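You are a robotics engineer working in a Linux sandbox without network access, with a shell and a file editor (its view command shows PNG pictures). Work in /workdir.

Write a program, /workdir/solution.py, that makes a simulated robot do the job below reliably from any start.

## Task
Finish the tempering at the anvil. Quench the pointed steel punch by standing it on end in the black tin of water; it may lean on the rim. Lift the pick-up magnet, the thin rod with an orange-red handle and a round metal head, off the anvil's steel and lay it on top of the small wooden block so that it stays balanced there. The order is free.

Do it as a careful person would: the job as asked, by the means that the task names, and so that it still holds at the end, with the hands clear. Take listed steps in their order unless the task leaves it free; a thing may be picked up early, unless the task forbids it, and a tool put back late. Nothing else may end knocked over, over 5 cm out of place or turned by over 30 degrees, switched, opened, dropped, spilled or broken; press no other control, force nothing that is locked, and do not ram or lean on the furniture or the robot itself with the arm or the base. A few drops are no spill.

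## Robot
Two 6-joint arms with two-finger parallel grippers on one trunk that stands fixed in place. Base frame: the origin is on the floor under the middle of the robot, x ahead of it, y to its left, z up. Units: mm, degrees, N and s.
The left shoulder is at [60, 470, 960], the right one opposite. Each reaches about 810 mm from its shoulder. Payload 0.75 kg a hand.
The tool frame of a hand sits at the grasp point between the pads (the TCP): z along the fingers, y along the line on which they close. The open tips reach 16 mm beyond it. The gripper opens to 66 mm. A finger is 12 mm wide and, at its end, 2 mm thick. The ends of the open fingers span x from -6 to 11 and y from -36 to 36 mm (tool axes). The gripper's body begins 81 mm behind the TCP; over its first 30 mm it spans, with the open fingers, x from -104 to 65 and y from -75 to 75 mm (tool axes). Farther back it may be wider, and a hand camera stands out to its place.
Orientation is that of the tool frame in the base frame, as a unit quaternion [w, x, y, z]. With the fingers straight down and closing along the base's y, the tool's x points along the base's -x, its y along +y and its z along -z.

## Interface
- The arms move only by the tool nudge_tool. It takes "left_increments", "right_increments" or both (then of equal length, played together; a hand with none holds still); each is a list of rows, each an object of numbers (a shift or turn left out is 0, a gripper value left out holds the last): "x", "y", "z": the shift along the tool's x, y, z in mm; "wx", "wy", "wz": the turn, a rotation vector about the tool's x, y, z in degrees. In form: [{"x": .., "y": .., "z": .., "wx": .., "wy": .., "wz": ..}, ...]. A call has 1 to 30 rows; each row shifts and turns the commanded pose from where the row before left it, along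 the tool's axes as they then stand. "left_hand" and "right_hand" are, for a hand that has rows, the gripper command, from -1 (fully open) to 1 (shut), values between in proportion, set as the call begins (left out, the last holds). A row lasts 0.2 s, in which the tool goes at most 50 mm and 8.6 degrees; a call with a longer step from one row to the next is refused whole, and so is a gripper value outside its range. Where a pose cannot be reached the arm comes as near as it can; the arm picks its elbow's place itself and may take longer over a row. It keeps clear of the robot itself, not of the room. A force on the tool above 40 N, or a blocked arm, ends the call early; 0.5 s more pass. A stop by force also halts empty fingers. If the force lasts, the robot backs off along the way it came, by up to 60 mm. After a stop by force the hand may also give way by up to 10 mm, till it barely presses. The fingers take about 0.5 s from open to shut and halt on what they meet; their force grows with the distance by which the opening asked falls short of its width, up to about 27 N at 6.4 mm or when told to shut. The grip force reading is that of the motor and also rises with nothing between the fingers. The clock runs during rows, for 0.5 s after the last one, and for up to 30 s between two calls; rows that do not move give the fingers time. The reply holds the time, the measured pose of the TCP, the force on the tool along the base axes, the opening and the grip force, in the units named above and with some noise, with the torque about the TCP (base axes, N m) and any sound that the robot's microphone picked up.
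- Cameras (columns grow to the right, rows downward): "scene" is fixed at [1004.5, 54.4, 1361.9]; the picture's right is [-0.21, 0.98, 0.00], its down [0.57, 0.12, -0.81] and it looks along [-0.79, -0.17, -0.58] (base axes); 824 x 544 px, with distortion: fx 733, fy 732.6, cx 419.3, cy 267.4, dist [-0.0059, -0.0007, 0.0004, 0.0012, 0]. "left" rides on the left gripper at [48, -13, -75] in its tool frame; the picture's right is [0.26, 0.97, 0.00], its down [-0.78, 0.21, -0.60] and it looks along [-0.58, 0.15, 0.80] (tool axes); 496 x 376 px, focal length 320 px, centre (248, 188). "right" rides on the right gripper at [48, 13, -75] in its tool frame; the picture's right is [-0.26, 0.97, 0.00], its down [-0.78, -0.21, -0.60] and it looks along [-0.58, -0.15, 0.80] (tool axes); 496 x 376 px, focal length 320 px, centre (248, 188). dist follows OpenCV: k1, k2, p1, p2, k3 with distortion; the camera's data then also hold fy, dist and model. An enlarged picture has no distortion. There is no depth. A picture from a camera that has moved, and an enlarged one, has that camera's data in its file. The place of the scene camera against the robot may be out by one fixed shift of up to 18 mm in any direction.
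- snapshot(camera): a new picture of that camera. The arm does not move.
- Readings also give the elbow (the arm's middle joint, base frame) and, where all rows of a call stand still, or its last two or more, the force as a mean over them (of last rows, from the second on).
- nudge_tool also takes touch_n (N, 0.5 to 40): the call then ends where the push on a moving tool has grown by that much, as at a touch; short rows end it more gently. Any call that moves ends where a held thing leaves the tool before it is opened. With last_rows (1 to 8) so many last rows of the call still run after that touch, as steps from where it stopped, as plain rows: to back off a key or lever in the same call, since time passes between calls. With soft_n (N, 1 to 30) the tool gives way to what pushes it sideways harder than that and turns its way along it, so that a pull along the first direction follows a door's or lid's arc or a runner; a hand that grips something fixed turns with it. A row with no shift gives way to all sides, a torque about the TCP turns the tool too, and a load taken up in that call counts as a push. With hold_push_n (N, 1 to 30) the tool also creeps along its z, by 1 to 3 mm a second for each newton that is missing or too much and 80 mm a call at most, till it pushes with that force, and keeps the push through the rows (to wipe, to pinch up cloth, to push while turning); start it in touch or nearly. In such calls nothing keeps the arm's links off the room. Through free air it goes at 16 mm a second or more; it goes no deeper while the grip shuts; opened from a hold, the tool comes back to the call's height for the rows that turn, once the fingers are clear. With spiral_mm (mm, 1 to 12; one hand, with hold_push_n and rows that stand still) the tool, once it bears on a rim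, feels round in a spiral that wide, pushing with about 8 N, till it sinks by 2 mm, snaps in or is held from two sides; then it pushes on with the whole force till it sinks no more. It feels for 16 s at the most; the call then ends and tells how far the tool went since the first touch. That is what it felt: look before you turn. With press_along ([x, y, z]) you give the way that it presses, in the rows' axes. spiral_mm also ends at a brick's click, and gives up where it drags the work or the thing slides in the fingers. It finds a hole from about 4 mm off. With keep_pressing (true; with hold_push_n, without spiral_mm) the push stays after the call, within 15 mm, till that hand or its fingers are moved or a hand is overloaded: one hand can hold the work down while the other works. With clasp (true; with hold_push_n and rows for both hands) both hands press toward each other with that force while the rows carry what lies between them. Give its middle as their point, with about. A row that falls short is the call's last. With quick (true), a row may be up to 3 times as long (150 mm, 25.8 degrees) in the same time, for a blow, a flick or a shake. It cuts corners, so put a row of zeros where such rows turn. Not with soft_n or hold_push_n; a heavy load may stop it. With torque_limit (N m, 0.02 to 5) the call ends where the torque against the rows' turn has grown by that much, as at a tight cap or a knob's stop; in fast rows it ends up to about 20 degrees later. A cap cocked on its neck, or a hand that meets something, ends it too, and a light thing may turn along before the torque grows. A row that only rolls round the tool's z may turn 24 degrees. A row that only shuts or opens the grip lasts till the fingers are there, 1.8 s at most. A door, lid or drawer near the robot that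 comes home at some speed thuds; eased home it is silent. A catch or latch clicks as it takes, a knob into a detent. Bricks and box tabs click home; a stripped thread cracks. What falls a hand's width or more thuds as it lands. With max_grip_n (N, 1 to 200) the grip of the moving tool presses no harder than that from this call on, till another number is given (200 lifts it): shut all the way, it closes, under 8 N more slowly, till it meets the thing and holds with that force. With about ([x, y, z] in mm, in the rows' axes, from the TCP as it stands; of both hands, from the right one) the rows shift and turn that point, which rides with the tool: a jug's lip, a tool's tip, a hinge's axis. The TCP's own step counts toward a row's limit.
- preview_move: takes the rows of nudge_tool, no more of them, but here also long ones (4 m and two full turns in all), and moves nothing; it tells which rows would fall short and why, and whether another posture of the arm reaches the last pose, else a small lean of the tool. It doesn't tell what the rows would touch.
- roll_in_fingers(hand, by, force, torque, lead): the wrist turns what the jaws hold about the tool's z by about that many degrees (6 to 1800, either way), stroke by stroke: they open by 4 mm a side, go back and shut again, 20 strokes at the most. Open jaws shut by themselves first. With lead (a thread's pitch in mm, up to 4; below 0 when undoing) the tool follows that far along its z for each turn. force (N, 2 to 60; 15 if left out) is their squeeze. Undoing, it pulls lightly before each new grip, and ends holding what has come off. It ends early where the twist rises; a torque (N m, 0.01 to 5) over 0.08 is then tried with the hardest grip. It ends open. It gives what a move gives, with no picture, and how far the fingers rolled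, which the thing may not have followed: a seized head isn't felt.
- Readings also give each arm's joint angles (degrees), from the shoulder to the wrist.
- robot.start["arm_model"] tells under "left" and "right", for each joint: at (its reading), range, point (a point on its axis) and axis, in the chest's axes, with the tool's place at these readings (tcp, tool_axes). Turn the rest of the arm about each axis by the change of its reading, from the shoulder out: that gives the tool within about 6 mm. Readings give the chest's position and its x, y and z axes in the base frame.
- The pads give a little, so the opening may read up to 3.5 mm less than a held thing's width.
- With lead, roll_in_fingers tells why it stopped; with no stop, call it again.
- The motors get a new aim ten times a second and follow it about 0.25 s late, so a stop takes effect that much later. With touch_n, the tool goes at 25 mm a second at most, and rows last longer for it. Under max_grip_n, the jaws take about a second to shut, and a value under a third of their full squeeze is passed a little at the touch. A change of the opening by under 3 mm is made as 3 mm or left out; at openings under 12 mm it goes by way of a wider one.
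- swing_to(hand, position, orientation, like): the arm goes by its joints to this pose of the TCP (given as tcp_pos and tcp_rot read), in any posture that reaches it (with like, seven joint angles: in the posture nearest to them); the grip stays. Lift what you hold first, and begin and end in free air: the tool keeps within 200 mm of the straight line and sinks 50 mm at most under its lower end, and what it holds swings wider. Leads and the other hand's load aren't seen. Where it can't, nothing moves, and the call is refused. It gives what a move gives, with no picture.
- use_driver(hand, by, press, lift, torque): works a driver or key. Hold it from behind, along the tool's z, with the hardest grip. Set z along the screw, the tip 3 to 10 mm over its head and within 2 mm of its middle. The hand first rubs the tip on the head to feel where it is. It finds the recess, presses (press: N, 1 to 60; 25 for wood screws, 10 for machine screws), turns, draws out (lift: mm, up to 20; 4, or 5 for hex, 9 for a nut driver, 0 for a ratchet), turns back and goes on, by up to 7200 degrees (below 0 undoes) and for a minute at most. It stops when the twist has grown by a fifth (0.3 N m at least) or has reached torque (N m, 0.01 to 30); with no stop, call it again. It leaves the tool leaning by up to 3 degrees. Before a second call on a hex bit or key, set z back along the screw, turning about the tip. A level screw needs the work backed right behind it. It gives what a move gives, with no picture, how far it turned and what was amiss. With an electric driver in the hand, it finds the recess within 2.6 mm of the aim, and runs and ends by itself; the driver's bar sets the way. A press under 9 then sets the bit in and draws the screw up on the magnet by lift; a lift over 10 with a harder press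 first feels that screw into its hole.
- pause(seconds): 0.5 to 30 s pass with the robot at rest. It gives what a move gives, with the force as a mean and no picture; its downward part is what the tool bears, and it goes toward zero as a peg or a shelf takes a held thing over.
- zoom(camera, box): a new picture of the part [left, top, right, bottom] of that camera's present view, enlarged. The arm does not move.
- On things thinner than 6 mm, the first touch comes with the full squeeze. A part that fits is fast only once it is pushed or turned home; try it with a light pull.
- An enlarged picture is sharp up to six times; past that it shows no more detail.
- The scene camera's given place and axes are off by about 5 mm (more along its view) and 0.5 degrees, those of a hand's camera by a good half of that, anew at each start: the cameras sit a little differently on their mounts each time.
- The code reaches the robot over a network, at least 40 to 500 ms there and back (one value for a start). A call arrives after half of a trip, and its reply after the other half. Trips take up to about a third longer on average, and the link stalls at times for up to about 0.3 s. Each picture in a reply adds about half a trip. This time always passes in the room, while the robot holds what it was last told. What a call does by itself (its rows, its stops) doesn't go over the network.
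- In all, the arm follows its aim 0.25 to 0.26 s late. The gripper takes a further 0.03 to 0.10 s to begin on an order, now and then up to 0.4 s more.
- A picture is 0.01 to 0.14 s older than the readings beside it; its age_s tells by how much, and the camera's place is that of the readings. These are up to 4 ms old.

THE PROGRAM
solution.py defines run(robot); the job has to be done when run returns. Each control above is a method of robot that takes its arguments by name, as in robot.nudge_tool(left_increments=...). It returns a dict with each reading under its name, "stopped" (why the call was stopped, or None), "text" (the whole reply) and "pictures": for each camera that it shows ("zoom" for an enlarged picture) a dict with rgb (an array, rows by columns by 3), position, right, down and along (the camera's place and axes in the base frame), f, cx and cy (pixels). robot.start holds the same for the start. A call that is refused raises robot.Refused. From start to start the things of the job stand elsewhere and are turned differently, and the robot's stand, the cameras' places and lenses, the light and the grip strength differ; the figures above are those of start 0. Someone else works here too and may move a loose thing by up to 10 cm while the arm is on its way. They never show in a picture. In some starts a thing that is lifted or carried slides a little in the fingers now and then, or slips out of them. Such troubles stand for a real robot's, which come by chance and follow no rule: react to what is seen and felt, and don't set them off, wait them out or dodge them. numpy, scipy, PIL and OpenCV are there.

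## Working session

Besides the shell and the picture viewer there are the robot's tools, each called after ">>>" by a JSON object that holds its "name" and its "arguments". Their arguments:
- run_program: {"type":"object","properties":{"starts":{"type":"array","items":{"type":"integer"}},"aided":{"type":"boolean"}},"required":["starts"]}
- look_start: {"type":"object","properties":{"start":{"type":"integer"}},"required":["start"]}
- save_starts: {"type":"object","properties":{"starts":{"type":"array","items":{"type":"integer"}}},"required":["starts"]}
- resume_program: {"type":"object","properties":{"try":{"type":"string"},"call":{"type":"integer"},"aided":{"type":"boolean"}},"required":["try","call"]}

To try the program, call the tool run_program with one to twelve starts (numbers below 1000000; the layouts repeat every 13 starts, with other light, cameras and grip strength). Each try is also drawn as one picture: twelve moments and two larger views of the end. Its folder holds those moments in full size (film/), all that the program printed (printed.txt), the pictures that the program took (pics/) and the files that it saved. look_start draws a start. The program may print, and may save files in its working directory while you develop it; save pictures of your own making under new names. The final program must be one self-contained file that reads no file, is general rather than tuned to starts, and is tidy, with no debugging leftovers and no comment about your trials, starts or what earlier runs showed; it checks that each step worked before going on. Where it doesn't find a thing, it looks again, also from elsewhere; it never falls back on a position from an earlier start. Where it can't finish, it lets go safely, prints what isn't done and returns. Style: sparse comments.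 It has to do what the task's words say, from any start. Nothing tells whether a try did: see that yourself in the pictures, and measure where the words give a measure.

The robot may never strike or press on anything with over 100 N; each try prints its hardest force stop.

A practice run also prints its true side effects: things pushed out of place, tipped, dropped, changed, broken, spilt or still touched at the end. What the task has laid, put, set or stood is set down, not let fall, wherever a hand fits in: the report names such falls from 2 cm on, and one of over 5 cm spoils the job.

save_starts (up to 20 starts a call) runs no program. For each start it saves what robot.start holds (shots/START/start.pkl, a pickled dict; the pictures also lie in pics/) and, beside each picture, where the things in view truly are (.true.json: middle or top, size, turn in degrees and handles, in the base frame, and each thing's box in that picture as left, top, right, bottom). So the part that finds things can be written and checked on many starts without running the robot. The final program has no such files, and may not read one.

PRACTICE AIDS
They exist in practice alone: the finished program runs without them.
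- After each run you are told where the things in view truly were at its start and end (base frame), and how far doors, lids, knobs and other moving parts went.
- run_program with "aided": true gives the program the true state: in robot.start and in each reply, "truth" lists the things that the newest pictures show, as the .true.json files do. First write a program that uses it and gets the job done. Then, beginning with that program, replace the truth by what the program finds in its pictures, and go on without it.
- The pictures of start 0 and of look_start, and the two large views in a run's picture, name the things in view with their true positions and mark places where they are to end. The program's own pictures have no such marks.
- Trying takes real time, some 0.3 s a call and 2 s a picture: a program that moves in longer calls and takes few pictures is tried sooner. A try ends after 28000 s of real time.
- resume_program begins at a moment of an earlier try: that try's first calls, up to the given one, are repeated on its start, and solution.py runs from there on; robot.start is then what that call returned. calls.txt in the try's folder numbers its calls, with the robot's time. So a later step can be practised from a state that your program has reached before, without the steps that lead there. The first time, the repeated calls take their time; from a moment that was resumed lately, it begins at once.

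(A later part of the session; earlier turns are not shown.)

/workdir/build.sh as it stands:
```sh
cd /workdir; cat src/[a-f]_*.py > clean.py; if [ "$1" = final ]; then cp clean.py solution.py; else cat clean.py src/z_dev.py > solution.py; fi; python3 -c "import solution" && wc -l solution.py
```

```bash
cd /workdir && sh build.sh && wc -l solution.py src/*.py && cat src/a_base.py src/b_view.py
```

```text
1487 solution.py
  1487 solution.py
   202 src/a_base.py
   219 src/b_view.py
   197 src/c_belief.py
   138 src/d_arm.py
   208 src/e_plan.py
   451 src/f_job.py
    72 src/z_dev.py
  2974 total
"""Lay the pick-up magnet on the block and stand the punch, point down, in the tin.

Units are mm, degrees, N and s. A pose is a pair (rotation matrix, position); most
functions also take whole arrays of them.
"""
import collections
import copy
import itertools

import cv2
import numpy as np
from scipy.spatial.transform import Rotation

UP = np.array([0.0, 0.0, 1.0])


class Trouble(Exception):
    """A step went otherwise than planned."""


def length(v):
    return np.linalg.norm(v, axis=-1)


def unit(v):
    return v / (length(v)[..., None] + 1e-12)


def spin(vector):
    angle = np.radians(length(vector))[..., None, None]
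    k = np.cross(np.eye(3), unit(np.asarray(vector, float))[..., None, :])
    return np.eye(3) + np.sin(angle) * k + (1 - np.cos(angle)) * (k @ k)


def spin_of(matrix):
    return Rotation.from_matrix(matrix).as_rotvec(degrees=True)


def about(axis, angle):
    return spin(np.multiply.outer(angle, np.eye(3)["xyz".index(axis)]))


def bearing(v):
    return np.degrees(np.arctan2(v[..., 1], v[..., 0]))


def chain(a, b):
    return a[0] @ b[0], a[1] + (a[0] @ b[1][..., None])[..., 0]


def inverse(pose):
    back = np.swapaxes(pose[0], -1, -2)
    return back, -(back @ pose[1][..., None])[..., 0]


def carry(pose, points):
    return points @ np.swapaxes(pose[0], -1, -2) + pose[1][..., None, :]


def shifted(pose, shift):
    place = pose[1] + shift
    return np.broadcast_to(pose[0], place.shape + (3,)), place


def part_of(poses, index):
    return poses[0][index], poses[1][index]


def grid(*spans):
    return np.array(list(itertools.product(*spans)), float).reshape(-1, len(spans))


def square(centre, half):
    return centre[0] - half, centre[0] + half, centre[1] - half, centre[1] + half


def lathe(profile, sides=24, axis=0):
    """Corners of a turned body, from (place along the axis, distance of its flats)."""
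    angle = (np.arange(sides) + 0.5) * 2 * np.pi / sides
    ring = np.column_stack([0 * angle, np.cos(angle), np.sin(angle)]) / np.cos(np.pi / sides)
    return np.roll(np.vstack([ring * r + [s, 0, 0] for s, r in profile]), axis, axis=1)


# The things, as convex parts. A rod lies along its x, from its blunt end; tin and block stand on z = 0.
ANVIL_HEIGHT = 720.0
LENGTH = {"magnet": 168.0, "punch": 116.0}
MIRROR = {"magnet": 60.5, "punch": 58.0}  # Turned about this point, a rod looks much the same.
RISE = {"magnet": 7.8, "punch": 11.0, "tin": 0.0, "block": 0.0}
MIDDLE = {"magnet": np.array([98.0, 0, 0]), "punch": np.array([54.0, 0, 0]),
          "tin": np.zeros(3), "block": np.zeros(3)}
TIN_RADIUS, TIN_HEIGHT, TIN_FLOOR, RIM_RADIUS, BEAD = 41.5, 88.3, 3.0, 41.0, 1.5
BLOCK = np.array([55.0, 62.0, 60.0])
SHAPES = {
    "block": [np.vstack([grid(*[(-h, h) for h in BLOCK / 2 - 1 + k]) for k in np.eye(3)]) + UP * BLOCK[2] / 2],
    "magnet": [lathe([(0, 3), (3, 5.8), (7, 7.2), (15, 7.5), (120, 6.5), (121, 6)], 16),
               lathe([(124, 3.5), (143, 3.5)], 12),
               lathe([(151, 4.5), (155, 8.3), (168, 8.3)], 16)],
    "tin": [lathe([(0, TIN_RADIUS), (TIN_HEIGHT, TIN_RADIUS)], 36, 2)],
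    "punch": [np.vstack([lathe([(0, 5.2), (1.5, 6.3), (10, 8.0), (20, 9.8), (28, 11), (73, 11), (82, 10.4)], 8),
                         lathe([(90, 9.5), (98, 8.1), (105, 6.3), (111, 3.5), (116, 0.2)], 16)])],
}


def resting(name, x, y, heading, level):
    """Pose of a thing that rests on a top at this level, with its middle at x, y."""
    turn = about("z", heading)
    middle = np.stack(np.broadcast_arrays(x, y, level + RISE[name]), -1)
    return turn, middle - turn @ MIDDLE[name]


def leaning(tin, heading, lean, gap):
    """Pose of the punch on its point in the tin, with this gap to the rim."""
    turn, slope = about("z", heading) @ about("y", 90 - lean), np.radians(lean)
    out = (TIN_HEIGHT - TIN_FLOOR) * np.tan(slope) + RISE["punch"] / np.cos(slope) + BEAD + gap - RIM_RADIUS
    point = tin[1] + out[..., None] * about("z", heading)[..., 0] + TIN_FLOOR * UP
    return turn, point - LENGTH["punch"] * turn[..., 0]


def middle_of(name, pose):
    return pose[1] + pose[0] @ MIDDLE[name]


def reversed_rod(name, pose):
    return pose[0] @ about("z", 180), pose[1] + 2 * MIRROR[name] * pose[0][:, 0]


def distance_to(name, pose, points, hollow=False):
    """How far points lie outside a thing; the tin may count as hollow down to its water."""
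    x, y, z = np.moveaxis((points - pose[1]) @ pose[0], -1, 0)
    if name == "block":
        out = np.abs(np.stack([x, y, z - BLOCK[2] / 2], -1)) - BLOCK / 2
        return length(np.maximum(out, 0)) + np.minimum(out.max(-1), 0)
    if name == "tin":
        radial = np.hypot(x, y) - RIM_RADIUS
        wall = np.hypot(radial, np.maximum(z - TIN_HEIGHT, 0)) - BEAD
        return np.minimum(wall, np.maximum(radial, z - (0.6 if hollow else 1) * TIN_HEIGHT))
    beyond = x - np.clip(x, RISE[name] / 2, LENGTH[name] - RISE[name] / 2)
    return np.sqrt(beyond ** 2 + y ** 2 + z ** 2) - RISE[name]


# The arms: base, shoulder, elbow and three joints of the wrist.
SHOULDER = {"left": np.array([60.0, 470.0, 960.0]), "right": np.array([60.0, -470.0, 960.0])}
OTHER = {"left": "right", "right": "left"}
UPPER_ARM, FOREARM, HAND = np.array([59.5, 0.0, 300.0]), 300.0, 200.0
FULL_OPENING = 66.0
FINGER_EDGE = np.array([(14.2, 13.6, -14), (7.9, 0.55, 16.9), (-2.3, 0.35, 16.3), (-12.5, 3.0, -14)])


def links(side, joints):
    """Elbow, wrist and tool pose at these joint angles."""
    q = np.moveaxis(joints, -1, 0)
    upper = about("z", q[0]) @ about("y", q[1])
    fore = upper @ about("y", q[2])
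    turn = fore @ about("z", q[3]) @ about("y", q[4]) @ about("z", q[5])
    elbow = SHOULDER[side] + upper @ UPPER_ARM
    wrist = elbow + FOREARM * fore[..., 2]
    return elbow, wrist, (turn, wrist + HAND * turn[..., 2])


def tool_at(side, joints):
    return links(side, joints)[2]


def joints_for(side, tool):
    """Joint angles for a tool pose; out of reach the elbow comes out straight."""
    wrist = tool[1] - HAND * tool[0][..., 2] - SHOULDER[side]
    upper, crank = length(UPPER_ARM), np.arctan2(UPPER_ARM[0], UPPER_ARM[2])
    bend = np.arccos(np.clip((length(wrist) ** 2 - upper ** 2 - FOREARM ** 2) / (2 * upper * FOREARM), -1, 1))
    lift = (np.arctan2(length(wrist[..., :2]), wrist[..., 2])
            - np.arctan2(FOREARM * np.sin(bend), upper + FOREARM * np.cos(bend)))
    m = about("y", -np.degrees(lift + bend)) @ about("z", -bearing(wrist)) @ tool[0]
    return np.degrees(np.stack([np.radians(bearing(wrist)), lift - crank, bend + crank,
                                np.arctan2(m[..., 1, 2], m[..., 0, 2]), np.arccos(np.clip(m[..., 2, 2], -1, 1)),
                                np.arctan2(m[..., 2, 1], -m[..., 2, 0])], -1))


def leeway(joints):
    """Degrees left to the nearest joint limit or awkward posture."""
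    low, high = np.array([-110, -40, 42, -125, 10, -170]), np.array([110, 69, 150, 125, 122, 170])
    return np.minimum(joints - low, high - joints).min(-1)


def hand_parts(side, opening):
    """Convex parts of a hand in its tool frame: fingers, rail, cameras and wrist."""
    slices = ((16, -2, 7, 0, 2), (5, -6, 11, 1, 7), (-5, -10, 13, 2, 12), (-15, -14, 15, 3, 17),
              (-24, -18, 18, 4, 21), (-32, -22, 20, 5, 25), (-48, -29, 29, 7, 27), (-64, -24, 24, 7, 27),
              (-80, -20, 20, 7, 27))
    parts = [np.vstack([grid((x0, x1), (s * (opening / 2 + y0), s * (opening / 2 + y1)), (z,))
                        for z, x0, x1, y0, y1 in slices]) for s in (-1, 1)]
    lens = 13 if side == "right" else -13
    return parts + [grid((-20, 0, 20), np.linspace(-75, 75, 7), (-104, -80)),
                    grid((30, 65), (lens - 10, lens + 10), (-93, -74)),
                    grid((-108, -85, -62), (-25, 0, 25), (-135, -95)),
                    grid((-37, 30), (-30, 30), np.linspace(-230, -100, 5))]


def arm_parts(side, joints, opening):
    """Convex parts of a whole arm in the base frame."""
    elbow, wrist, tool = links(side, joints)
    cube = grid(*[(-36, 36)] * 3)
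    beams = [(np.linspace(a, b, 6)[:, None] + cube).reshape(-1, 3) for a, b in ((SHOULDER[side], elbow), (elbow, wrist))]
    return [carry(tool, part) for part in hand_parts(side, opening)] + beams


class View:
    """One picture, with its colour and edge maps."""

    BINS = 12

    def __init__(self, camera, picture):
        self.camera = camera
        rgb = np.ascontiguousarray(picture["rgb"])
        self.focal = np.array([picture["f"], picture.get("fy", picture["f"])], float)
        self.centre = np.array([picture["cx"], picture["cy"]]) - 0.5
        if picture.get("dist") is not None:
            matrix = np.column_stack([np.vstack([np.diag(self.focal), [0, 0]]), [*self.centre, 1]])
            rgb = cv2.undistort(rgb, matrix, np.array(picture["dist"], float))
        axes = np.column_stack([picture[k] for k in ("right", "down", "along")])
        self.given = Rotation.from_matrix(axes).as_matrix(), np.array(picture["position"], float)
        self.pose = self.given
        self.size = np.array(rgb.shape[1::-1])
        self.hidden = np.zeros(rgb.shape[:2], np.uint8)
        lab = cv2.cvtColor(rgb.astype(np.float32) / 255, cv2.COLOR_RGB2Lab)
        self.lab = cv2.GaussianBlur(lab, (0, 0), 1.0)
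        tone = self.lab * np.float32([1, 1.3, 1.3])
        tone[..., 0] = 45 * np.log(tone[..., 0] + 12)
        self.slope = [cv2.Sobel(tone, cv2.CV_32F, *d) / 8 for d in ((1, 0), (0, 1))]
        self.edge_maps = {}
        self.learn_colours({}, 0)

    def project(self, points, pose=None):
        local = carry(inverse(pose or self.pose), points)
        return local[..., :2] / np.maximum(local[..., 2:], 5.0) * self.focal + self.centre

    def depth(self, points):
        return (points - self.pose[1]) @ self.pose[0][:, 2]

    def scale(self, points):
        """Pixels to the millimetre at these points."""
        return self.focal[0] / np.maximum(self.depth(points), 60.0)

    def index(self, pixels):
        u, v = np.moveaxis(np.clip(np.rint(pixels), 0, self.size - 1).astype(np.int32), -1, 0)
        return v, u

    def shows(self, pixels, hidden=None):
        inside = ((pixels > 3) & (pixels < self.size - 4)).all(-1)
        return inside & ((self.hidden if hidden is None else hidden)[self.index(pixels)] == 0)

    def cover(self, mask, points, margin):
        """Paint a convex body, grown by some pixels, into a mask."""
        depth = self.depth(points)
        front, back = points[depth > 8], points[depth <= 8]
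        if not len(front):
            return
        if len(back):
            share = (self.depth(front)[:, None] - 8) / (self.depth(front)[:, None] - self.depth(back))
            front = np.vstack([front, (front[:, None] + share[..., None] * (back - front[:, None])).reshape(-1, 3)])
        hull = cv2.convexHull(np.clip(self.project(front), -2e4, 2e4).astype(np.int32))
        cv2.fillConvexPoly(mask, hull, 1)
        cv2.polylines(mask, [hull], True, 1, int(2 * margin))

    def masked_by(self, poses):
        mask = self.hidden.copy()
        for name, pose in poses.items():
            for part in SHAPES[name]:
                self.cover(mask, carry(pose, part), 3)
        return mask

    def in_sight(self, points, others):
        """Which points are in the picture and hidden by neither an arm nor these things."""
        seen = self.shows(self.project(points)) & (self.depth(points) > 30)
        rays = self.pose[1] - points
        way = length(rays)[:, None]
        steps = np.hstack([np.minimum(np.arange(4, 280, 4.0), way), np.maximum(way - np.arange(20, 160, 4.0), 4)])
        rays = points[:, None] + steps[..., None] * unit(rays)[:, None]
        for name, pose in others.items():
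            seen &= distance_to(name, pose, rays, hollow=True).min(1) > 1
        return seen

    @staticmethod
    def crossing(gx, gy, normal):
        """Clearness, 0 to 1, and steepness of an edge that runs across this normal."""
        nx, ny = normal[..., :1], normal[..., 1:]
        across, along = length(gx * nx + gy * ny), length(gx * ny - gy * nx)
        edge = np.maximum(across - along, 0) ** 2
        return edge / (edge + 1.5 ** 2), across

    def edges(self, pixels, normal, slack):
        """Clearness of the edges within some pixels of these places."""
        if slack not in self.edge_maps:
            angles = np.arange(self.BINS) * np.pi / self.BINS
            maps = [self.crossing(*self.slope, np.float32([np.cos(a), np.sin(a)]))[0] for a in angles]
            wide = [cv2.dilate(m, np.ones((2 * (slack // 2) + 1,) * 2)) for m in maps]
            self.edge_maps[slack] = np.stack([cv2.GaussianBlur(m, (0, 0), 0.3 + slack / 2.5) for m in wide])
        way = np.rint(bearing(normal) * self.BINS / 180).astype(int) % self.BINS
        return self.edge_maps[slack][(way, *self.index(pixels))]

    def nearest_edges(self, pixels, normal, reach):
        """For each place the best edge along its normal: how far out it lies and how clear it is."""
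        steps = np.linspace(-1, 1, 33)
        offsets = steps * reach[:, None]
        lines = (pixels[:, None] + offsets[..., None] * normal[:, None]).astype(np.float32)
        gx, gy = (cv2.remap(g, lines[..., 0], lines[..., 1], cv2.INTER_LINEAR) for g in self.slope)
        clear, steep = self.crossing(gx, gy, normal[:, None])
        peak = np.pad((steep[:, 1:-1] >= steep[:, :-2]) & (steep[:, 1:-1] > steep[:, 2:]), ((0, 0), (1, 1)))
        best = np.arange(len(pixels)), np.argmax(peak * clear * np.exp(-0.7 * steps ** 2), axis=1)
        return offsets[best], (clear * peak)[best]

    def trace(self, line, pose):
        """Evenly spaced points of a line on a thing, with their normals in the picture."""
        placed = carry(pose, line)
        step = np.diff(self.project(placed), axis=0)
        way = np.r_[0, np.cumsum(length(step) + 1e-6)]
        count = int(np.clip(way[-1] / 5, 8, 100))
        at = (np.arange(count) + 0.5) * way[-1] / count
        k = np.searchsorted(way, at) - 1
        share = (at - way[k]) / (way[k + 1] - way[k])
        depth = np.maximum(self.depth(placed), 5.0)
        share = share * depth[k] / (share * depth[k] + (1 - share) * depth[k + 1])
        return line[k] + share[:, None] * (line[k + 1] - line[k]), unit(step[k, ::-1] * [1, -1])

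    def contour(self, body, pose):
        hull = cv2.convexHull(self.project(carry(pose, body)).astype(np.float32), returnPoints=False)[:, 0]
        return self.trace(body[np.r_[hull, hull[0]]], pose)

    def outline(self, name, pose):
        """Points of a thing's edges in its own frame, their outward normals, and which bound its main colour."""
        pieces = [self.contour(part, pose) for part in SHAPES[name]]
        if name == "tin":
            wall = pieces[0][0][:, 2] < TIN_HEIGHT - 6
            rim, normal = self.contour(lathe([(TIN_HEIGHT, RIM_RADIUS)], 36, 2), pose)
            out = BEAD * normal @ self.pose[0][:, :2].T @ pose[0]
            pieces = [part_of(pieces[0], wall), (rim + out, normal), (rim - out, -normal)]
        points, normals = (np.vstack(column) for column in zip(*pieces))
        return points, normals, np.arange(len(points)) < len(pieces[0][0])

    def learn_colours(self, poses, level):
        """Map how well each pixel suits each thing, and the anvil's face as it looks round the things on it."""
        light, a, b = np.moveaxis(self.lab, -1, 0)
        chroma, hue = np.hypot(a, b) / (light + 16), np.degrees(np.arctan2(b, a))
        grey = np.clip((0.32 - chroma) / 0.1, 0, 1)
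        self.face = None
        rings = [carry(p, lathe([(0, 22 if n in LENGTH else 48)], 24, 2) + MIDDLE[n])
                 for n, p in poses.items() if abs(p[1][2] - level - RISE[n]) < 6]
        if rings:
            pixels = self.project(np.vstack(rings) * [1, 1, 0] + UP * level)
            colours = self.lab[self.index(pixels[self.shows(pixels, self.masked_by(poses))])]
            if len(colours) >= 6:
                colour = np.median(colours[colours[:, 0] >= np.percentile(colours[:, 0], 35)], axis=0)
                tint = length(self.lab[..., 1:] / (self.lab[..., :1] + 16) - colour[1:] / (colour[0] + 16))
                shade = np.log((light + 16) / (colour[0] + 16))
                self.face = np.exp(-0.5 * ((tint / 0.075) ** 2 + (shade / 0.25) ** 2))
                grey = grey * (1 - self.face)
        self.suits = {"magnet": np.clip((chroma - 0.2) / 0.25, 0, 1) * np.clip((24 - np.abs(hue - 40)) / 8, 0, 1),
                      "block": np.clip((chroma - 0.22) / 0.15, 0, 1) * np.clip((24 - np.abs(hue - 77)) / 8, 0, 1),
                      "tin": grey, "punch": grey}

    def merit(self, name, pixels, normal, main, scale, edges, on_anvil=True):
        """How well each outline point is borne out by its edge and by the colours on both sides."""
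        if name not in SHAPES or (name == "punch" and not on_anvil):
            return edges
        step = 4 * scale[:, None] * normal
        inner, outer = self.suits[name][self.index(pixels - step)], self.index(pixels + step)
        if self.face is None or name in ("magnet", "block"):
            contrast = inner - self.suits[name][outer]
        else:
            contrast = inner * (0.4 + 0.6 * self.face[outer])
        return np.where(main, (edges + contrast) / 2, edges * 0.8)

    def best_shift(self, name, pose, shifts, hidden=None, others=None):
        """Score and pose of the likeliest of these shifts of a thing."""
        points, normal, main = (column[::2] for column in self.outline(name, pose))
        points = carry(pose, points)
        scale = self.scale(points)
        pixels = self.project(points + shifts[:, None])
        seen = self.shows(pixels, hidden)
        if others:
            seen &= self.in_sight(points, others)
        edges = self.edges(pixels, normal, int(np.clip(round(2.2 * scale.mean()), 2, 6)))
        merit = self.merit(name, pixels, normal, main, scale, edges, others is None)
        score = (merit * seen + 0.3 * ~seen).mean(1) * (seen.mean(1) > 0.3)
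        return score.max(), shifted(pose, shifts[score.argmax()])

    def search(self, name, others, level, area):
        """Scores and poses of a thing that rests within an area (x0, x1, y0, y1) at this level."""
        hidden = self.masked_by({n: p for n, p in others.items() if name == "punch" or n != "block"})
        spots = grid(np.arange(*area[:2], 3.0), np.arange(*area[2:], 3.0), (level,))
        scale = np.median(self.scale(spots))
        core = self.project(spots + UP * {"magnet": 8, "punch": 11, "block": 45, "tin": 60}[name])
        likely = cv2.GaussianBlur(self.suits[name], (0, 0), 2.5 * scale)[self.index(core)] > 0.3
        keep = likely & self.shows(core, hidden) & (self.depth(spots) > 50)
        if self.face is not None and name in ("punch", "tin"):
            near = cv2.blur(self.face, (int(scale * (50 if name == "punch" else 130)),) * 2)
            keep &= near[self.index(self.project(spots))] > 0.12
        spots = spots[keep]
        headings = {"magnet": range(0, 360, 4), "punch": range(0, 360, 5), "block": range(0, 180, 10), "tin": [0]}
        cells = np.unique(spots[:, :2] // 120, axis=0, return_inverse=True)[1].ravel()
        found = []
        for cell, heading in itertools.product(np.unique(cells), headings[name]):
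            here = spots[cells == cell]
            x, y, _ = here.mean(0)
            shifts = here - here.mean(0) + about("z", heading)[:, 0] * (25 if name == "magnet" else 0)
            found.append(self.best_shift(name, resting(name, x, y, heading, level), shifts, hidden))
        return found

    def search_tin(self, tin):
        """Scores and poses of the punch as it may lean in the tin."""
        shifts = grid(range(-4, 5, 2), range(-4, 5, 2), (0,))
        return [self.best_shift("punch", leaning(tin, heading, lean, 0), shifts, others={"tin": tin})
                for heading, lean in grid(range(0, 360, 8), range(2, 40, 5))]

    def search_hand(self, name, pose, tool):
        """Scores and poses of a rod that may have slid or swung between the pads."""
        found = []
        for angle in range(-60, 61, 4):
            turn = spin(angle * tool[0][:, 1])
            swung = turn @ pose[0], tool[1] + turn @ (pose[1] - tool[1])
            shifts = grid(np.arange(-30, 31, 2), (0,), np.arange(-6, 7, 3)) @ swung[0].T
            found.append(self.best_shift(name, swung, shifts, others={}))
        return found
```

```bash
cd /workdir && cat src/c_belief.py src/d_arm.py
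```

```text
ARM_SPREAD = [1.4, 0.6, 1.0, 3.0, 2.6, 2.6]
PRIOR = {"scene": [11, 11, 11, 0.5, 0.5, 0.5], "shot": [0.6, 0.6, 0.6, 0.1, 0.1, 0.1], "level": [2.0],
         "left": ARM_SPREAD, "right": ARM_SPREAD,
         "left mount": [2.2, 2.4, 3.6, 0.3, 0.3, 0.3], "right mount": [2.2, 2.4, 3.6, 0.3, 0.3, 0.3],
         **{name: [0.0] * 6 for name in SHAPES}}


def flat_spread(name, mm, degrees):
    """Spread of a thing's pose that leaves it flat on what bears it."""
    return [mm, mm, 0.4, 0, 0.3 if name in LENGTH else 0, 0 if name == "tin" else degrees]


class Belief:
    """Kalman estimate of where the things, the cameras and the hands truly are.

    The state holds the errors of the scene camera, of the joints' readings, of the hand cameras'
    mounts, of the anvil's height and of each thing's pose. `where` tells what bears each thing.
    """

    def __init__(self):
        ends = np.cumsum([len(spread) for spread in PRIOR.values()])
        self.slot = {key: slice(end - len(PRIOR[key]), end) for key, end in zip(PRIOR, ends)}
        self.mean = np.zeros(ends[-1])
        self.cov = np.diag(np.concatenate(list(PRIOR.values())) ** 2)
        self.joints, self.opening, self.anchor, self.where = {}, {}, {}, {}

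    def value(self, key, state=None):
        return (self.mean if state is None else state)[..., self.slot[key]]

    def error(self, key, state):
        value = self.value(key, state)
        return spin(value[..., 3:]), value[..., :3]

    def loosen(self, key, spread):
        self.cov[self.slot[key], self.slot[key]] += np.diag(np.square(spread))

    def reset(self, key, spread):
        self.mean[self.slot[key]] = self.cov[self.slot[key]] = self.cov[:, self.slot[key]] = 0
        self.loosen(key, spread)

    def note_arm(self, side, joints, opening):
        self.loosen(side, 0.02 * np.sqrt(np.abs(joints - self.joints.get(side, joints))))
        self.joints[side], self.opening[side] = joints, opening

    def level(self):
        return ANVIL_HEIGHT + self.value("level")[0]

    def tool(self, side, state=None):
        return tool_at(side, self.joints[side] + self.value(side, state))

    def support(self, where, state=None):
        if where in SHOULDER:
            return self.tool(where, state)
        return np.eye(3), UP * self.value("level", state)

    def put(self, name, pose, where, spread):
        self.anchor[name], self.where[name] = chain(inverse(self.support(where)), pose), where
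        self.reset(name, spread)

    def forget(self, name):
        self.anchor.pop(name, None)
        self.where.pop(name, None)

    def pose(self, name, state=None):
        if name in SHOULDER:
            return self.tool(name, state)
        turn, shift = self.error(name, state)
        own = turn, shift + MIDDLE[name] - turn @ MIDDLE[name]
        return chain(self.support(self.where[name], state), chain(self.anchor[name], own))

    def poses(self, *but):
        return {name: self.pose(name) for name in self.anchor if name not in but}

    def held_by(self, side):
        return next((name for name, where in self.where.items() if where == side), None)

    def camera(self, view, state=None):
        if view.camera == "scene":
            turn, shift = self.error("scene", state)
            return turn @ view.given[0], view.given[1] + shift
        mount = chain(inverse(tool_at(view.camera, self.joints[view.camera])), view.given)
        mount = chain(chain(mount, self.error(view.camera + " mount", state)), self.error("shot", state))
        return chain(self.tool(view.camera, state), mount)

    def arm(self, side):
        return arm_parts(side, self.joints[side] + self.value(side), self.opening[side])

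    def settle(self, view):
        """Give a picture its camera's pose, the mask of the arms and its colours."""
        view.pose = self.camera(view)
        view.hidden[:] = 0
        for side in SHOULDER:
            for part in self.arm(side)[:2 if side == view.camera else None]:
                view.cover(view.hidden, part, 3 if side == view.camera else 3 + 6 * view.scale(part).min())
        view.learn_colours(self.poses(), self.level())

    def traces(self, view, names):
        """For each thing of which enough shows: its outline points, normals and colour marks."""
        traces = {}
        for name in names:
            pose = self.pose(name)
            if name in SHOULDER:
                edge = FINGER_EDGE + [0, self.opening[name] / 2, 0]
                pieces = [view.trace(edge * [1, s, 1], pose) for s in (-1, 1)]
                points, normal = (np.vstack(column) for column in zip(*pieces))
                traces[name] = points, normal, np.zeros(len(points), bool)
            elif view.depth(middle_of(name, pose)) > 30:
                outline = view.outline(name, pose)
                seen = view.in_sight(carry(pose, outline[0]), self.poses(name))
                if seen.mean() > 0.22 and seen.sum() >= 10:
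                    traces[name] = tuple(column[seen] for column in outline)
        return traces

    def share_shown(self, view, name, pose):
        return view.in_sight(carry(pose, view.outline(name, pose)[0]), self.poses(name)).mean()

    def ends_shown(self, view, name):
        """Evidence for the parts of a rod by which its ends differ: above 0 for them, below 0 against."""
        pose = self.pose(name)
        points, normal, _ = view.outline(name, pose)
        telling = np.abs(points[:, 0] - MIRROR[name]) > {"magnet": 66, "punch": 40}[name]
        points = carry(pose, points[telling])
        seen, noise = view.in_sight(points, self.poses(name)), 0.6 + 0.35 * view.scale(points)
        if name == "punch" and seen.mean() < 0.8:
            return np.nan
        offset, clear = view.nearest_edges(view.project(points), normal[telling], 2.3 * noise)
        return ((clear * np.exp(-0.5 * (offset / noise) ** 2) - 0.12) * seen).mean()

    def pixels(self, view, traces, state):
        points = [carry(self.pose(name, state), trace[0]) for name, trace in traces.items()]
        return view.project(np.concatenate(points, -2), self.camera(view, state))

    def merit(self, view, name, trace, pixels, edges):
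        scale = view.scale(carry(self.pose(name), trace[0]))
        return view.merit(name, pixels, *trace[1:], scale, edges, self.where.get(name) == "anvil")

    def linearise(self, view, traces, root):
        """Pixels of the outlines, and their shift for one deviation along each column of the covariance's root."""
        pixels = self.pixels(view, traces, self.mean + 1e-3 * np.vstack([0 * self.mean, root.T]))
        return pixels[0], (pixels[1:] - pixels[0]) / 1e-3

    def align(self, view, traces, root):
        """Try all of the three errors that move the outlines most; gives the best, in deviations."""
        pixels, slope = self.linearise(view, traces, root)
        ways, sizes, moves = np.linalg.svd(slope.reshape(len(slope), -1), full_matrices=False)
        spans = 3.2 * sizes[:3] / np.sqrt(len(pixels))
        slack = next((s for s in (2, 3, 4, 5) if np.prod(2 * (spans // s) + 1) < 9000), 6)
        trials = grid(*[np.arange(-(span // slack), span // slack + 1) * slack * 3.2 / span for span in spans])
        pixels = pixels + ((trials * sizes[:3]) @ moves[:3]).reshape(len(trials), -1, 2)
        merits, start = [], 0
        for name, trace in traces.items():
            own = pixels[:, start:start + len(trace[0]):2]
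            start += len(trace[0])
            trace = tuple(column[::2] for column in trace)
            merit = self.merit(view, name, trace, own, view.edges(own, trace[1], slack))
            merits.append(np.where(view.shows(own) | (name in SHOULDER), merit, 0.25))
        score = np.hstack(merits).mean(1) - 0.006 * length(trials) ** 2
        return ways[:, :3] @ trials[score.argmax()]

    def fitted(self, view, names, align=True):
        """A new estimate, drawn to these things' edges in the picture, and how well each then fits (0 to 1)."""
        new = copy.deepcopy(self)
        new.reset("shot", PRIOR["shot"])
        values, vectors = np.linalg.eigh(new.cov)
        root = (vectors * np.sqrt(np.maximum(values, 0)))[:, values > 1e-9]
        prior, step = new.mean.copy(), np.zeros(root.shape[1])
        view.pose = new.camera(view)
        traces = new.traces(view, names)
        if traces and align:
            step = new.align(view, traces, root)
        for reach in (3.5, 3.0, 2.2, 1.6, 1.2, 1.0):
            new.mean = prior + root @ step
            view.pose = new.camera(view)
            traces = new.traces(view, names) if reach > 2 else traces
            if not traces:
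                return self, {}
            pixels, slope = new.linearise(view, traces, root)
            normal = np.vstack([trace[1] for trace in traces.values()])
            scale = np.concatenate([view.scale(carry(new.pose(n), t[0])) for n, t in traces.items()])
            crowd = np.concatenate([np.full(len(t[0]), 1 + len(t[0]) / 20) for t in traces.values()])
            noise = 0.6 + 0.35 * scale
            offset, clear = view.nearest_edges(pixels, normal, 1.8 * reach * noise)
            slope = (slope * normal).sum(-1).T
            start, miss = step, offset
            for _ in range(3):
                weight = clear / (1 + (miss / (reach * noise)) ** 2) / (noise ** 2 * crowd)
                information = np.eye(len(step)) + slope.T @ (weight[:, None] * slope)
                step = np.linalg.solve(information, slope.T @ (weight * (offset + slope @ start)))
                miss = offset - slope @ (step - start)
        new.mean, new.cov = prior + root @ step, root @ np.linalg.solve(information, root.T)
        view.pose = new.camera(view)
        bounds = np.cumsum([len(trace[0]) for trace in traces.values()])[:-1]
        edges = np.split(clear * np.exp(-0.5 * (miss / noise) ** 2), bounds)
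        return new, {name: new.merit(view, name, trace, own, edge).mean()
                     for (name, trace), own, edge in zip(traces.items(), np.split(pixels, bounds), edges)}


class Arm:
    """Moves one hand to true poses, leading each joint by what its friction and load hold it back.

    `leads` holds that angle for a falling and for a growing joint angle, and `way` runs from -1 to 1 between them.
    """

    def __init__(self, job, side):
        self.job, self.side = job, side
        self.read(job.robot.start)
        self.aim = self.target = self.joints
        self.way = np.zeros(6)
        self.leads = np.array([[-0.12, -2.4, -0.1, -0.1, -0.5, -0.2], [0.12, 0.25, 0.5, 0.2, -0.1, 0.1]])

    @property
    def tool(self):
        return self.job.belief.tool(self.side)

    def read(self, reply):
        w, *xyz = reply[f"{self.side}_tcp_rot"]
        tool = Rotation.from_quat([*xyz, w]).as_matrix(), np.array(reply[f"{self.side}_tcp_pos"], float)
        self.joints, self.opening = joints_for(self.side, tool), reply[f"{self.side}_opening"]
        self.job.belief.note_arm(self.side, self.joints, self.opening)

    def send(self, rows, **options):
        """Play some rows; tells whether they ran to their end."""
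        reply = self.job.robot.nudge_tool(**{f"{self.side}_increments": rows}, **options)
        for arm in self.job.arms.values():
            arm.read(reply)
        if reply["stopped"]:
            self.aim = self.target = self.joints
            self.way = np.zeros(6)
        return not reply["stopped"]

    def jaws(self, opening, wait=2):
        grip = {f"{self.side}_hand": float(np.clip(1 - 2 * opening / FULL_OPENING, -1, 1))}
        if not any(self.send([{}] * wait, **grip) for _ in range(3)):
            raise Trouble(f"the {self.side} fingers are blocked")

    def staggered(self, path):
        """The same way, but with a nearly straight arm the shoulder rises first and sinks last.

        Turning against each other there, shoulder and elbow have their friction read as a great force.
        """
        raised = path.copy()
        shoulder, elbow = raised[:, 1], raised[:, 2]
        for i in range(len(path) - 1):
            if elbow[i + 1] < min(elbow[i], 52) and np.ptp(elbow) > 1.5:
                shoulder[i + 1] = min(shoulder[i:i + 2])
        for i in reversed(range(len(path) - 1)):
            if elbow[i] < min(elbow[i + 1], 66):
                shoulder[i] = min(shoulder[i:i + 2])
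        turn, wrist = tool_at(self.side, path)[0], links(self.side, raised)[1]
        return np.vstack([path[0], joints_for(self.side, (turn, wrist + HAND * turn[..., 2])), path[-1]])

    def aims(self, path):
        """What to command so that the joints follow a path."""
        aims = [self.aim]
        for here, there in zip(path, path[1:]):
            move = there - here
            self.way = np.clip(self.way + move / 0.15, -1, 1)
            idle, busy = (1, 2) if abs(move[1]) < abs(move[2]) else (2, 1)
            if here[2] < 66 and abs(move[idle]) < 0.01 < abs(move[busy]) and self.way[1] * self.way[2] < 0:
                self.way[idle] = 0.4 * self.way[busy]
            lead = (self.leads[0] * (1 - self.way) + self.leads[1] * (1 + self.way)) / 2
            aims += [here + lead, there + lead]
        return np.array(aims)

    def increments(self, joints):
        tools = tool_at(self.side, joints)
        turn, shift = chain(inverse(part_of(tools, np.s_[:-1])), part_of(tools, np.s_[1:]))
        return shift, spin_of(turn)

    def play(self, path, step):
        """Pass through these joint readings, by at most `step` mm a row; tells whether that ran to its end."""
        aims = self.aims(self.staggered(path))
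        shift, turn = self.increments(aims)
        time = np.r_[0, np.cumsum(np.maximum(length(shift) / step, length(turn) / min(7.0, 2 + step / 5)) + 1e-9)]
        at = np.linspace(0, time[-1], int(time[-1]) + 2)
        aims = np.column_stack([np.interp(at, time, joint) for joint in aims.T])
        rows = [dict(zip(("x", "y", "z", "wx", "wy", "wz"), row)) for row in np.hstack(self.increments(aims)).tolist()]
        rows.append({})
        self.aim, self.target = aims[-1], path[-1]
        return all(self.send(rows[first:first + 30]) for first in range(0, len(rows), 30))

    def learn_leads(self, start):
        trust = np.tile(np.minimum(0.4 + np.abs(self.joints - start) / 10, 0.8), (2, 1))
        trust[:, 1] *= (self.way[1] == [-1, 1]) & (self.joints[1] > 25)
        self.leads += trust * np.clip(self.target - self.joints, -1.5, 1.5)

    def follow(self, path, step):
        """Pass through these true joint angles in free air, going on where friction has caused a stop."""
        path, start = path - self.job.belief.value(self.side), self.joints
        for _ in range(5):
            held = self.opening
            if self.play(path, step):
                return self.learn_leads(start)
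            if self.opening < held - 4:
                break
            onward = min(length(path - self.joints).argmin() + 1, len(path) - 1)
            path, step = np.vstack([self.joints, path[onward:]]), 0.7 * step
        raise Trouble(f"the {self.side} arm was stopped")

    def line_to(self, goal):
        turn, place = tool_at(self.side, self.target + self.job.belief.value(self.side))
        share = np.linspace(0, 1, int(length(goal[1] - place) / 10) + 2)[:, None]
        path = joints_for(self.side, (spin(share * spin_of(goal[0] @ turn.T)) @ turn, place + share * (goal[1] - place)))
        if leeway(path).min() < min(-15, leeway(self.joints) - 3):
            raise Trouble(f"the {self.side} arm can't reach that far")
        return path

    def rise(self, height, step=10):
        goal = shifted(self.tool, height * UP)
        self.target = self.joints
        for _ in range(3):
            self.follow(self.line_to(goal), step)
            if goal[1][2] - self.tool[1][2] < 0.4 * height:
                return

    def sink(self, goal, until, slack=0.0):
        """Lower the hand upon a pose, to this height above it; tells whether something held it back."""
        level = height = self.tool[1][2] - goal[1][2]
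        while height > until + slack:
            step = 4 if height > level + 4 else np.clip(level - max(until, 0) - 3 * (not slack), 3, 24)
            level, start, before = level - step, self.joints, height
            ran = self.play(self.line_to(shifted(goal, level * UP)) - self.job.belief.value(self.side), 3 + step / 4)
            height = self.tool[1][2] - goal[1][2]
            if height > level + (6 if height < 5 else 10) and before - height < 2 or level < until - 20:
                return True
            if ran and before - height > 0.6 * step:
                self.learn_leads(start)
        return False

    def ease(self):
        """Stop pressing on what the hand has met."""
        self.way = np.zeros(6)
        self.play(self.joints[None], 10)
```

```bash
cd /workdir && cat src/e_plan.py
```

```text
GOAL = {"magnet": "block", "punch": "tin"}
HOVER = {"anvil": 40.0, "block": 30.0, "tin": 108.0}
TAKING = {"magnet": 32.0, "punch": 40.0}
ROLL = {"magnet": 15, "punch": 20}
LEAVING = {"magnet": 28.0, "punch": 33.0}
Places = collections.namedtuple("Places", "where poses costs")


class Planner:
    """Chooses grips, resting places, viewpoints and routes among the things as they are believed to be."""

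    def __init__(self, belief, footprints, mishaps):
        self.belief, self.footprints, self.mishaps = belief, footprints, mishaps

    def clearance(self, points, *but, hollow=False):
        """Least distance of these points from the things and from the robot's trunk."""
        room = np.maximum(points[..., 0] - 190, points[..., 2] - 860)
        for name, pose in self.belief.poses(*but).items():
            if self.belief.where[name] not in SHOULDER:
                # Nothing may pass under the magnet's overhanging ends.
                floor = [-np.inf, -np.inf, pose[1][2] if name == "magnet" else -np.inf]
                room = np.minimum(room, distance_to(name, pose, np.maximum(points, floor), hollow))
        return room.min(-1)

    def clear_of_other_arm(self, side, points):
        elbow, wrist, tool = links(OTHER[side], self.belief.joints[OTHER[side]])
        balls = np.vstack([np.linspace(elbow, wrist, 4), carry(tool, grid((-20,), (0,), (-110, -50)))])
        return length(points[..., None, :] - balls).min((-1, -2)) - 110

    def table(self, side, name, places, grips, taking=False, coming_from=None):
        """Cost of each place (rows) with each grip (columns): poor reach, little room, long turns, mishaps."""
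        tools = chain(part_of(places.poses, np.s_[:, None]), inverse(grips))
        joints, above = (joints_for(side, shifted(tools, height * UP)) - self.belief.value(side)
                         for height in (0, HOVER[places.where]))
        spare = np.minimum(leeway(joints), leeway(above) + 2)
        cost = np.where(spare > 0, (np.maximum(7 - spare, 0) / 4) ** 2, np.inf) + places.costs[:, None]
        if coming_from is not None:
            cost += (np.abs(joints - coming_from).max(-1) / 200) ** 2
        for turn, place in self.mishaps:
            cost += 4 * (length((tools[1] - place) * [1, 1, 0.4]) < 20) * ((tools[0] * turn).sum((-1, -2)) > 2.95)
        hand = np.vstack(hand_parts(side, (TAKING if taking else LEAVING)[name]))
        on_block, in_tin = places.where == "block", places.where == "tin"
        reached = np.isfinite(cost)
        tools, room = part_of(tools, reached), []
        for some in np.array_split(np.arange(reached.sum()), reached.sum() // 2000 + 1):
            points = carry(part_of(tools, some), hand)
            height = points[:, hand[:, 2] < -30, 2].min(-1) - self.belief.level() - on_block * BLOCK[2]
            beside = self.clearance(points, name, "block" if on_block else name, hollow=in_tin)
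            room.append(np.minimum(beside, height + 4))
        room = np.concatenate(room)
        cost[reached] += np.where(room > 2, (np.maximum(16 - room, 0) / 6) ** 2, np.inf)
        return cost

    def cheapest(self, side, name, places, grips, coming_from=None):
        """Cost of the best place for each grip, allowing for a punch that swings down between the pads."""
        costs = [self.table(side, name, places, grips, coming_from=coming_from).min(0, initial=np.inf)]
        if name == "punch":
            axis = grips[0][..., 0]
            swing = np.clip((middle_of(name, grips) * axis).sum(-1) - 14, 0, 20) * -np.sign(axis[:, 0])
            for factor in (0.75, 1.5):
                swung = chain((about("y", factor * swing), np.zeros(3)), grips)
                costs.append(self.table(side, name, places, swung, coming_from=coming_from).min(0, initial=12))
        return np.maximum(costs[0], np.average(costs, 0, (3, 2, 1)[:len(costs)]))

    @staticmethod
    def grips(name):
        """Poses of a rod in the tool frame, with their costs."""
        spots = {"magnet": (40, 55, 70, 85, 100, 113), "punch": (25, 31, 40, 54, 66)}[name]
        along, pitch, flip = grid(spots, range(-42, 49, 6), (0, 180)).T
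        turn = about("y", 180 - pitch) @ about("z", flip)
        lowest = (grid((-4.5, 4.5), (0,), (16,)) @ np.swapaxes(turn, 1, 2))[..., 2].min(1)
        depth = (1.0 - lowest - RISE[name]) / np.cos(np.radians(pitch))
        place = np.outer(along, [1, 0, 0]) - 2.5 * turn[..., 0] - depth[:, None] * turn[..., 2]
        cost = ((along - MIDDLE[name][0]) / {"magnet": 50, "punch": 35}[name]) ** 2 + (pitch / 70) ** 2
        return inverse((turn, place)), cost

    @staticmethod
    def rolled(places, rolls):
        """Every place of a lying rod with every roll of the hand about it."""
        index, roll = grid(range(len(places.costs)), rolls).T
        turn, place = part_of(places.poses, index.astype(int))
        costs = places.costs[index.astype(int)] + (roll / 20) ** 2
        return Places(places.where, (turn @ about("x", roll), place), costs)

    def goals(self, name):
        """Places in which a rod may be left for good."""
        if name == "punch":
            # The less way it has to tip to the rim, the less likely its point is to skid.
            heading, lean, gap = grid(range(0, 360, 10), (6, 12, 18, 24, 29), (7, 12)).T
            costs = np.where(lean + gap < 37, ((gap - 7) / 5) ** 2 + ((lean - 6) / 12) ** 2, np.inf)
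            return Places("tin", leaning(self.belief.pose("tin"), heading, lean, gap), costs)
        x, y, level = self.belief.pose("block")[1] + BLOCK[2] * UP
        heading = np.arange(0, 360, 10.0)
        poses = resting(name, x + 0 * heading, y, heading, level)
        rod = carry(poses, grid(np.linspace(0, LENGTH[name], 12), (0,), (0,)))
        room = self.clearance(rod - BLOCK[2] * UP, name, "block")
        costs = np.where(self.clearance(rod, name, "block") > 20, (np.maximum(120 - room, 0) / 80) ** 2, np.inf)
        return self.rolled(Places("block", poses, costs), (-16, -8, 0, 8, 16))

    def stopovers(self, name):
        """Places well within the anvil's known top at which a rod may wait for a better grip."""
        corners = cv2.convexHull(np.vstack(self.footprints)[:, :2].astype(np.float32))[:, 0]
        spots = grid(*[np.arange(low, high, 5) for low, high in zip(corners.min(0), corners.max(0))])
        inset = np.array([cv2.pointPolygonTest(corners, tuple(spot), True) for spot in spots])
        bands = spots[:, np.ptp(corners, axis=0).argmax()] // 25
        best = np.array([np.argmax(inset - 1e4 * (bands != band)) for band in np.unique(bands)])
        index, heading = grid(best, range(0, 360, 15)).T
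        index = index.astype(int)
        poses = resting(name, *spots[index].T, heading, self.belief.level())
        rod = carry(poses, grid(np.linspace(0, LENGTH[name], 10), (0,), (0,)))
        room = np.minimum(self.clearance(rod, name) - RISE[name], 1.5 * inset[index])
        return Places("anvil", poses, np.where(room > 12, (np.maximum(35 - room, 0) / 20) ** 2, np.inf))

    def useful_stopovers(self, name):
        """The stopovers from which the goal is best reached, with the cost of going on."""
        stops = self.stopovers(name)
        stops = Places("anvil", part_of(stops.poses, np.isfinite(stops.costs)), stops.costs[np.isfinite(stops.costs)])
        grips, costs = self.grips(name)
        onward = np.full(len(stops.costs), np.inf)
        for side in SHOULDER:
            final = costs + self.cheapest(side, name, self.goals(name), grips)
            good = np.argsort(final)[:10 if name == "punch" else 40]
            takes = self.table(side, name, self.rolled(stops, (-12, 0, 12)), part_of(grips, good), True)
            onward = np.minimum(onward, (takes + final[good]).reshape(len(onward), 3 * len(good)).min(1))
        good = np.argsort(onward)[:50]
        return self.rolled(Places("anvil", part_of(stops.poses, good), onward[good] + 1.0), (-16, -8, 0, 8, 16))

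    def choose_grip(self, name):
        """The hand that is to take a rod, and its tool pose; nothing if no hand can."""
        grips, costs = self.grips(name)
        here = Places(self.belief.where[name], part_of(self.belief.pose(name), None), np.zeros(1))
        takes, options = self.rolled(here, range(-ROLL[name], ROLL[name] + 1, 5)), [(np.inf,)]
        for destinations in (self.goals, self.useful_stopovers):
            places = destinations(name)
            for side in SHOULDER:
                cost = self.table(side, name, takes, grips, True) + costs
                good = np.argsort(cost.min(0))[:120]
                tools = chain(part_of(takes.poses, cost.argmin(0)[good]), inverse(part_of(grips, good)))
                cost = cost.min(0)[good] + self.cheapest(side, name, places, part_of(grips, good), joints_for(side, tools))
                if np.isfinite(cost).any():
                    options.append((cost.min(), side, part_of(tools, cost.argmin())))
            if min(options, key=lambda option: option[0])[0] < 2:
                break
        return min(options, key=lambda option: option[0])[1:]

    def choose_place(self, name):
        """What is to bear a held rod, and in which pose; nothing if no place is within reach."""
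        side = self.belief.where[name]
        grip = chain(inverse(self.belief.tool(side)), self.belief.pose(name))
        options = [(np.inf,)]
        for destinations in (self.goals, self.useful_stopovers):
            places = destinations(name)
            cost = self.table(side, name, places, part_of(grip, None), coming_from=self.belief.joints[side])[:, 0]
            if np.isfinite(cost).any():
                options.append((cost.min(), places.where, part_of(places.poses, cost.argmin())))
            if min(options)[0] < 3:
                break
        return min(options)[1:]

    def vantage(self, side, points, mount, sees, tried):
        """Tool pose from which a hand's camera has a good view of these points, unlike those tried."""
        heading, pitch, flip, away = grid(range(0, 360, 20), (0, 15, 30, 45), (0, 180), (250, 320)).T
        turn = about("z", heading) @ about("y", 180 - pitch) @ about("z", flip)
        sight = turn @ unit(np.array([-0.36, 0, 0.93]))
        tools = turn, points.mean(0) - sight * away[:, None] - turn @ mount[1]
        joints = joints_for(side, tools)
        hand = carry(tools, np.vstack(hand_parts(side, FULL_OPENING)))
        room = np.minimum(self.clearance(hand), self.clear_of_other_arm(side, hand))
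        cost = (4 * (1 - sees(carry(inverse(chain(tools, mount)), points)).mean(1)) + 3 * (1 + sight[:, 2])
                + away / 500 + np.abs(joints - self.belief.joints[side]).max(-1) / 250)
        cost += 2 * (self.clear_of_other_arm(side, np.linspace(tools[1], points.mean(0), 8, axis=1)) < -50)
        for earlier in tried:
            cost += 2 * np.exp(-(length(tools[1] - earlier[1]) / 100) ** 2)
        cost[(leeway(joints) < 4) | (room < 30) | (hand[..., 2].min(1) < self.belief.level() + 110)] = np.inf
        if not np.isfinite(cost.min()):
            raise Trouble(f"the {side} hand has no view of that place")
        return part_of(tools, cost.argmin())

    def route(self, side, goal, margin):
        """Joint angles along a way to a tool pose, raised no more than is needed to clear everything."""
        start, held = self.belief.tool(side), self.belief.held_by(side)
        body = np.vstack(hand_parts(side, self.belief.opening[side]))
        if held:
            rod = lathe([(s, RISE[held]) for s in np.linspace(0, LENGTH[held], 10)], 4)
            body = np.vstack([body, carry(chain(inverse(start), self.belief.pose(held)), rod)])
        ends = joints_for(side, start), joints_for(side, goal)
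        extent = max(length(goal[1] - start[1]), 2 * np.abs(ends[1] - ends[0]).max())
        share = np.linspace(0, 1, int(extent / 10) + 2)[:, None]
        turn, arc = tool_at(side, ends[0] + share * (ends[1] - ends[0]))
        line = start[1] + share * (goal[1] - start[1])
        lifts = np.arange(0, 240, 6.0)
        for place in (line, arc) if held and joints_for(side, (turn, line))[:, 2].min() > 50 else (arc, line):
            points = carry((turn, place), body)
            room = np.stack([np.minimum(self.clearance(points + lift * UP),
                                        points[..., 2].min(1) + lift - self.belief.level()) for lift in lifts], 1)
            lift = lifts[np.argmax(np.minimum.accumulate(room[:, ::-1], 1)[:, ::-1] >= margin, 1)]
            lift = (lift - 1.5 * np.maximum(extent * np.abs(share - share.T) - 10, 0)).max(1)
            path = np.vstack([np.linspace(start[1], start[1] + lift[0] * UP, 6), place + lift[:, None] * UP,
                              np.linspace(goal[1] + lift[-1] * UP, goal[1], 6)])
            tools = np.concatenate([turn[[0] * 6], turn, turn[[-1] * 6]]), path
            joints = joints_for(side, tools)
            gap = self.clear_of_other_arm(side, carry(tools, body))
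            if (leeway(joints).min() > min(-12, leeway(ends[0]) - 2) and np.abs(np.diff(joints, axis=0)).max() < 30
                    and gap.min() > min(0, gap[0] - 25)):
                return joints
        raise Trouble(f"there is no free way for the {side} hand")
```

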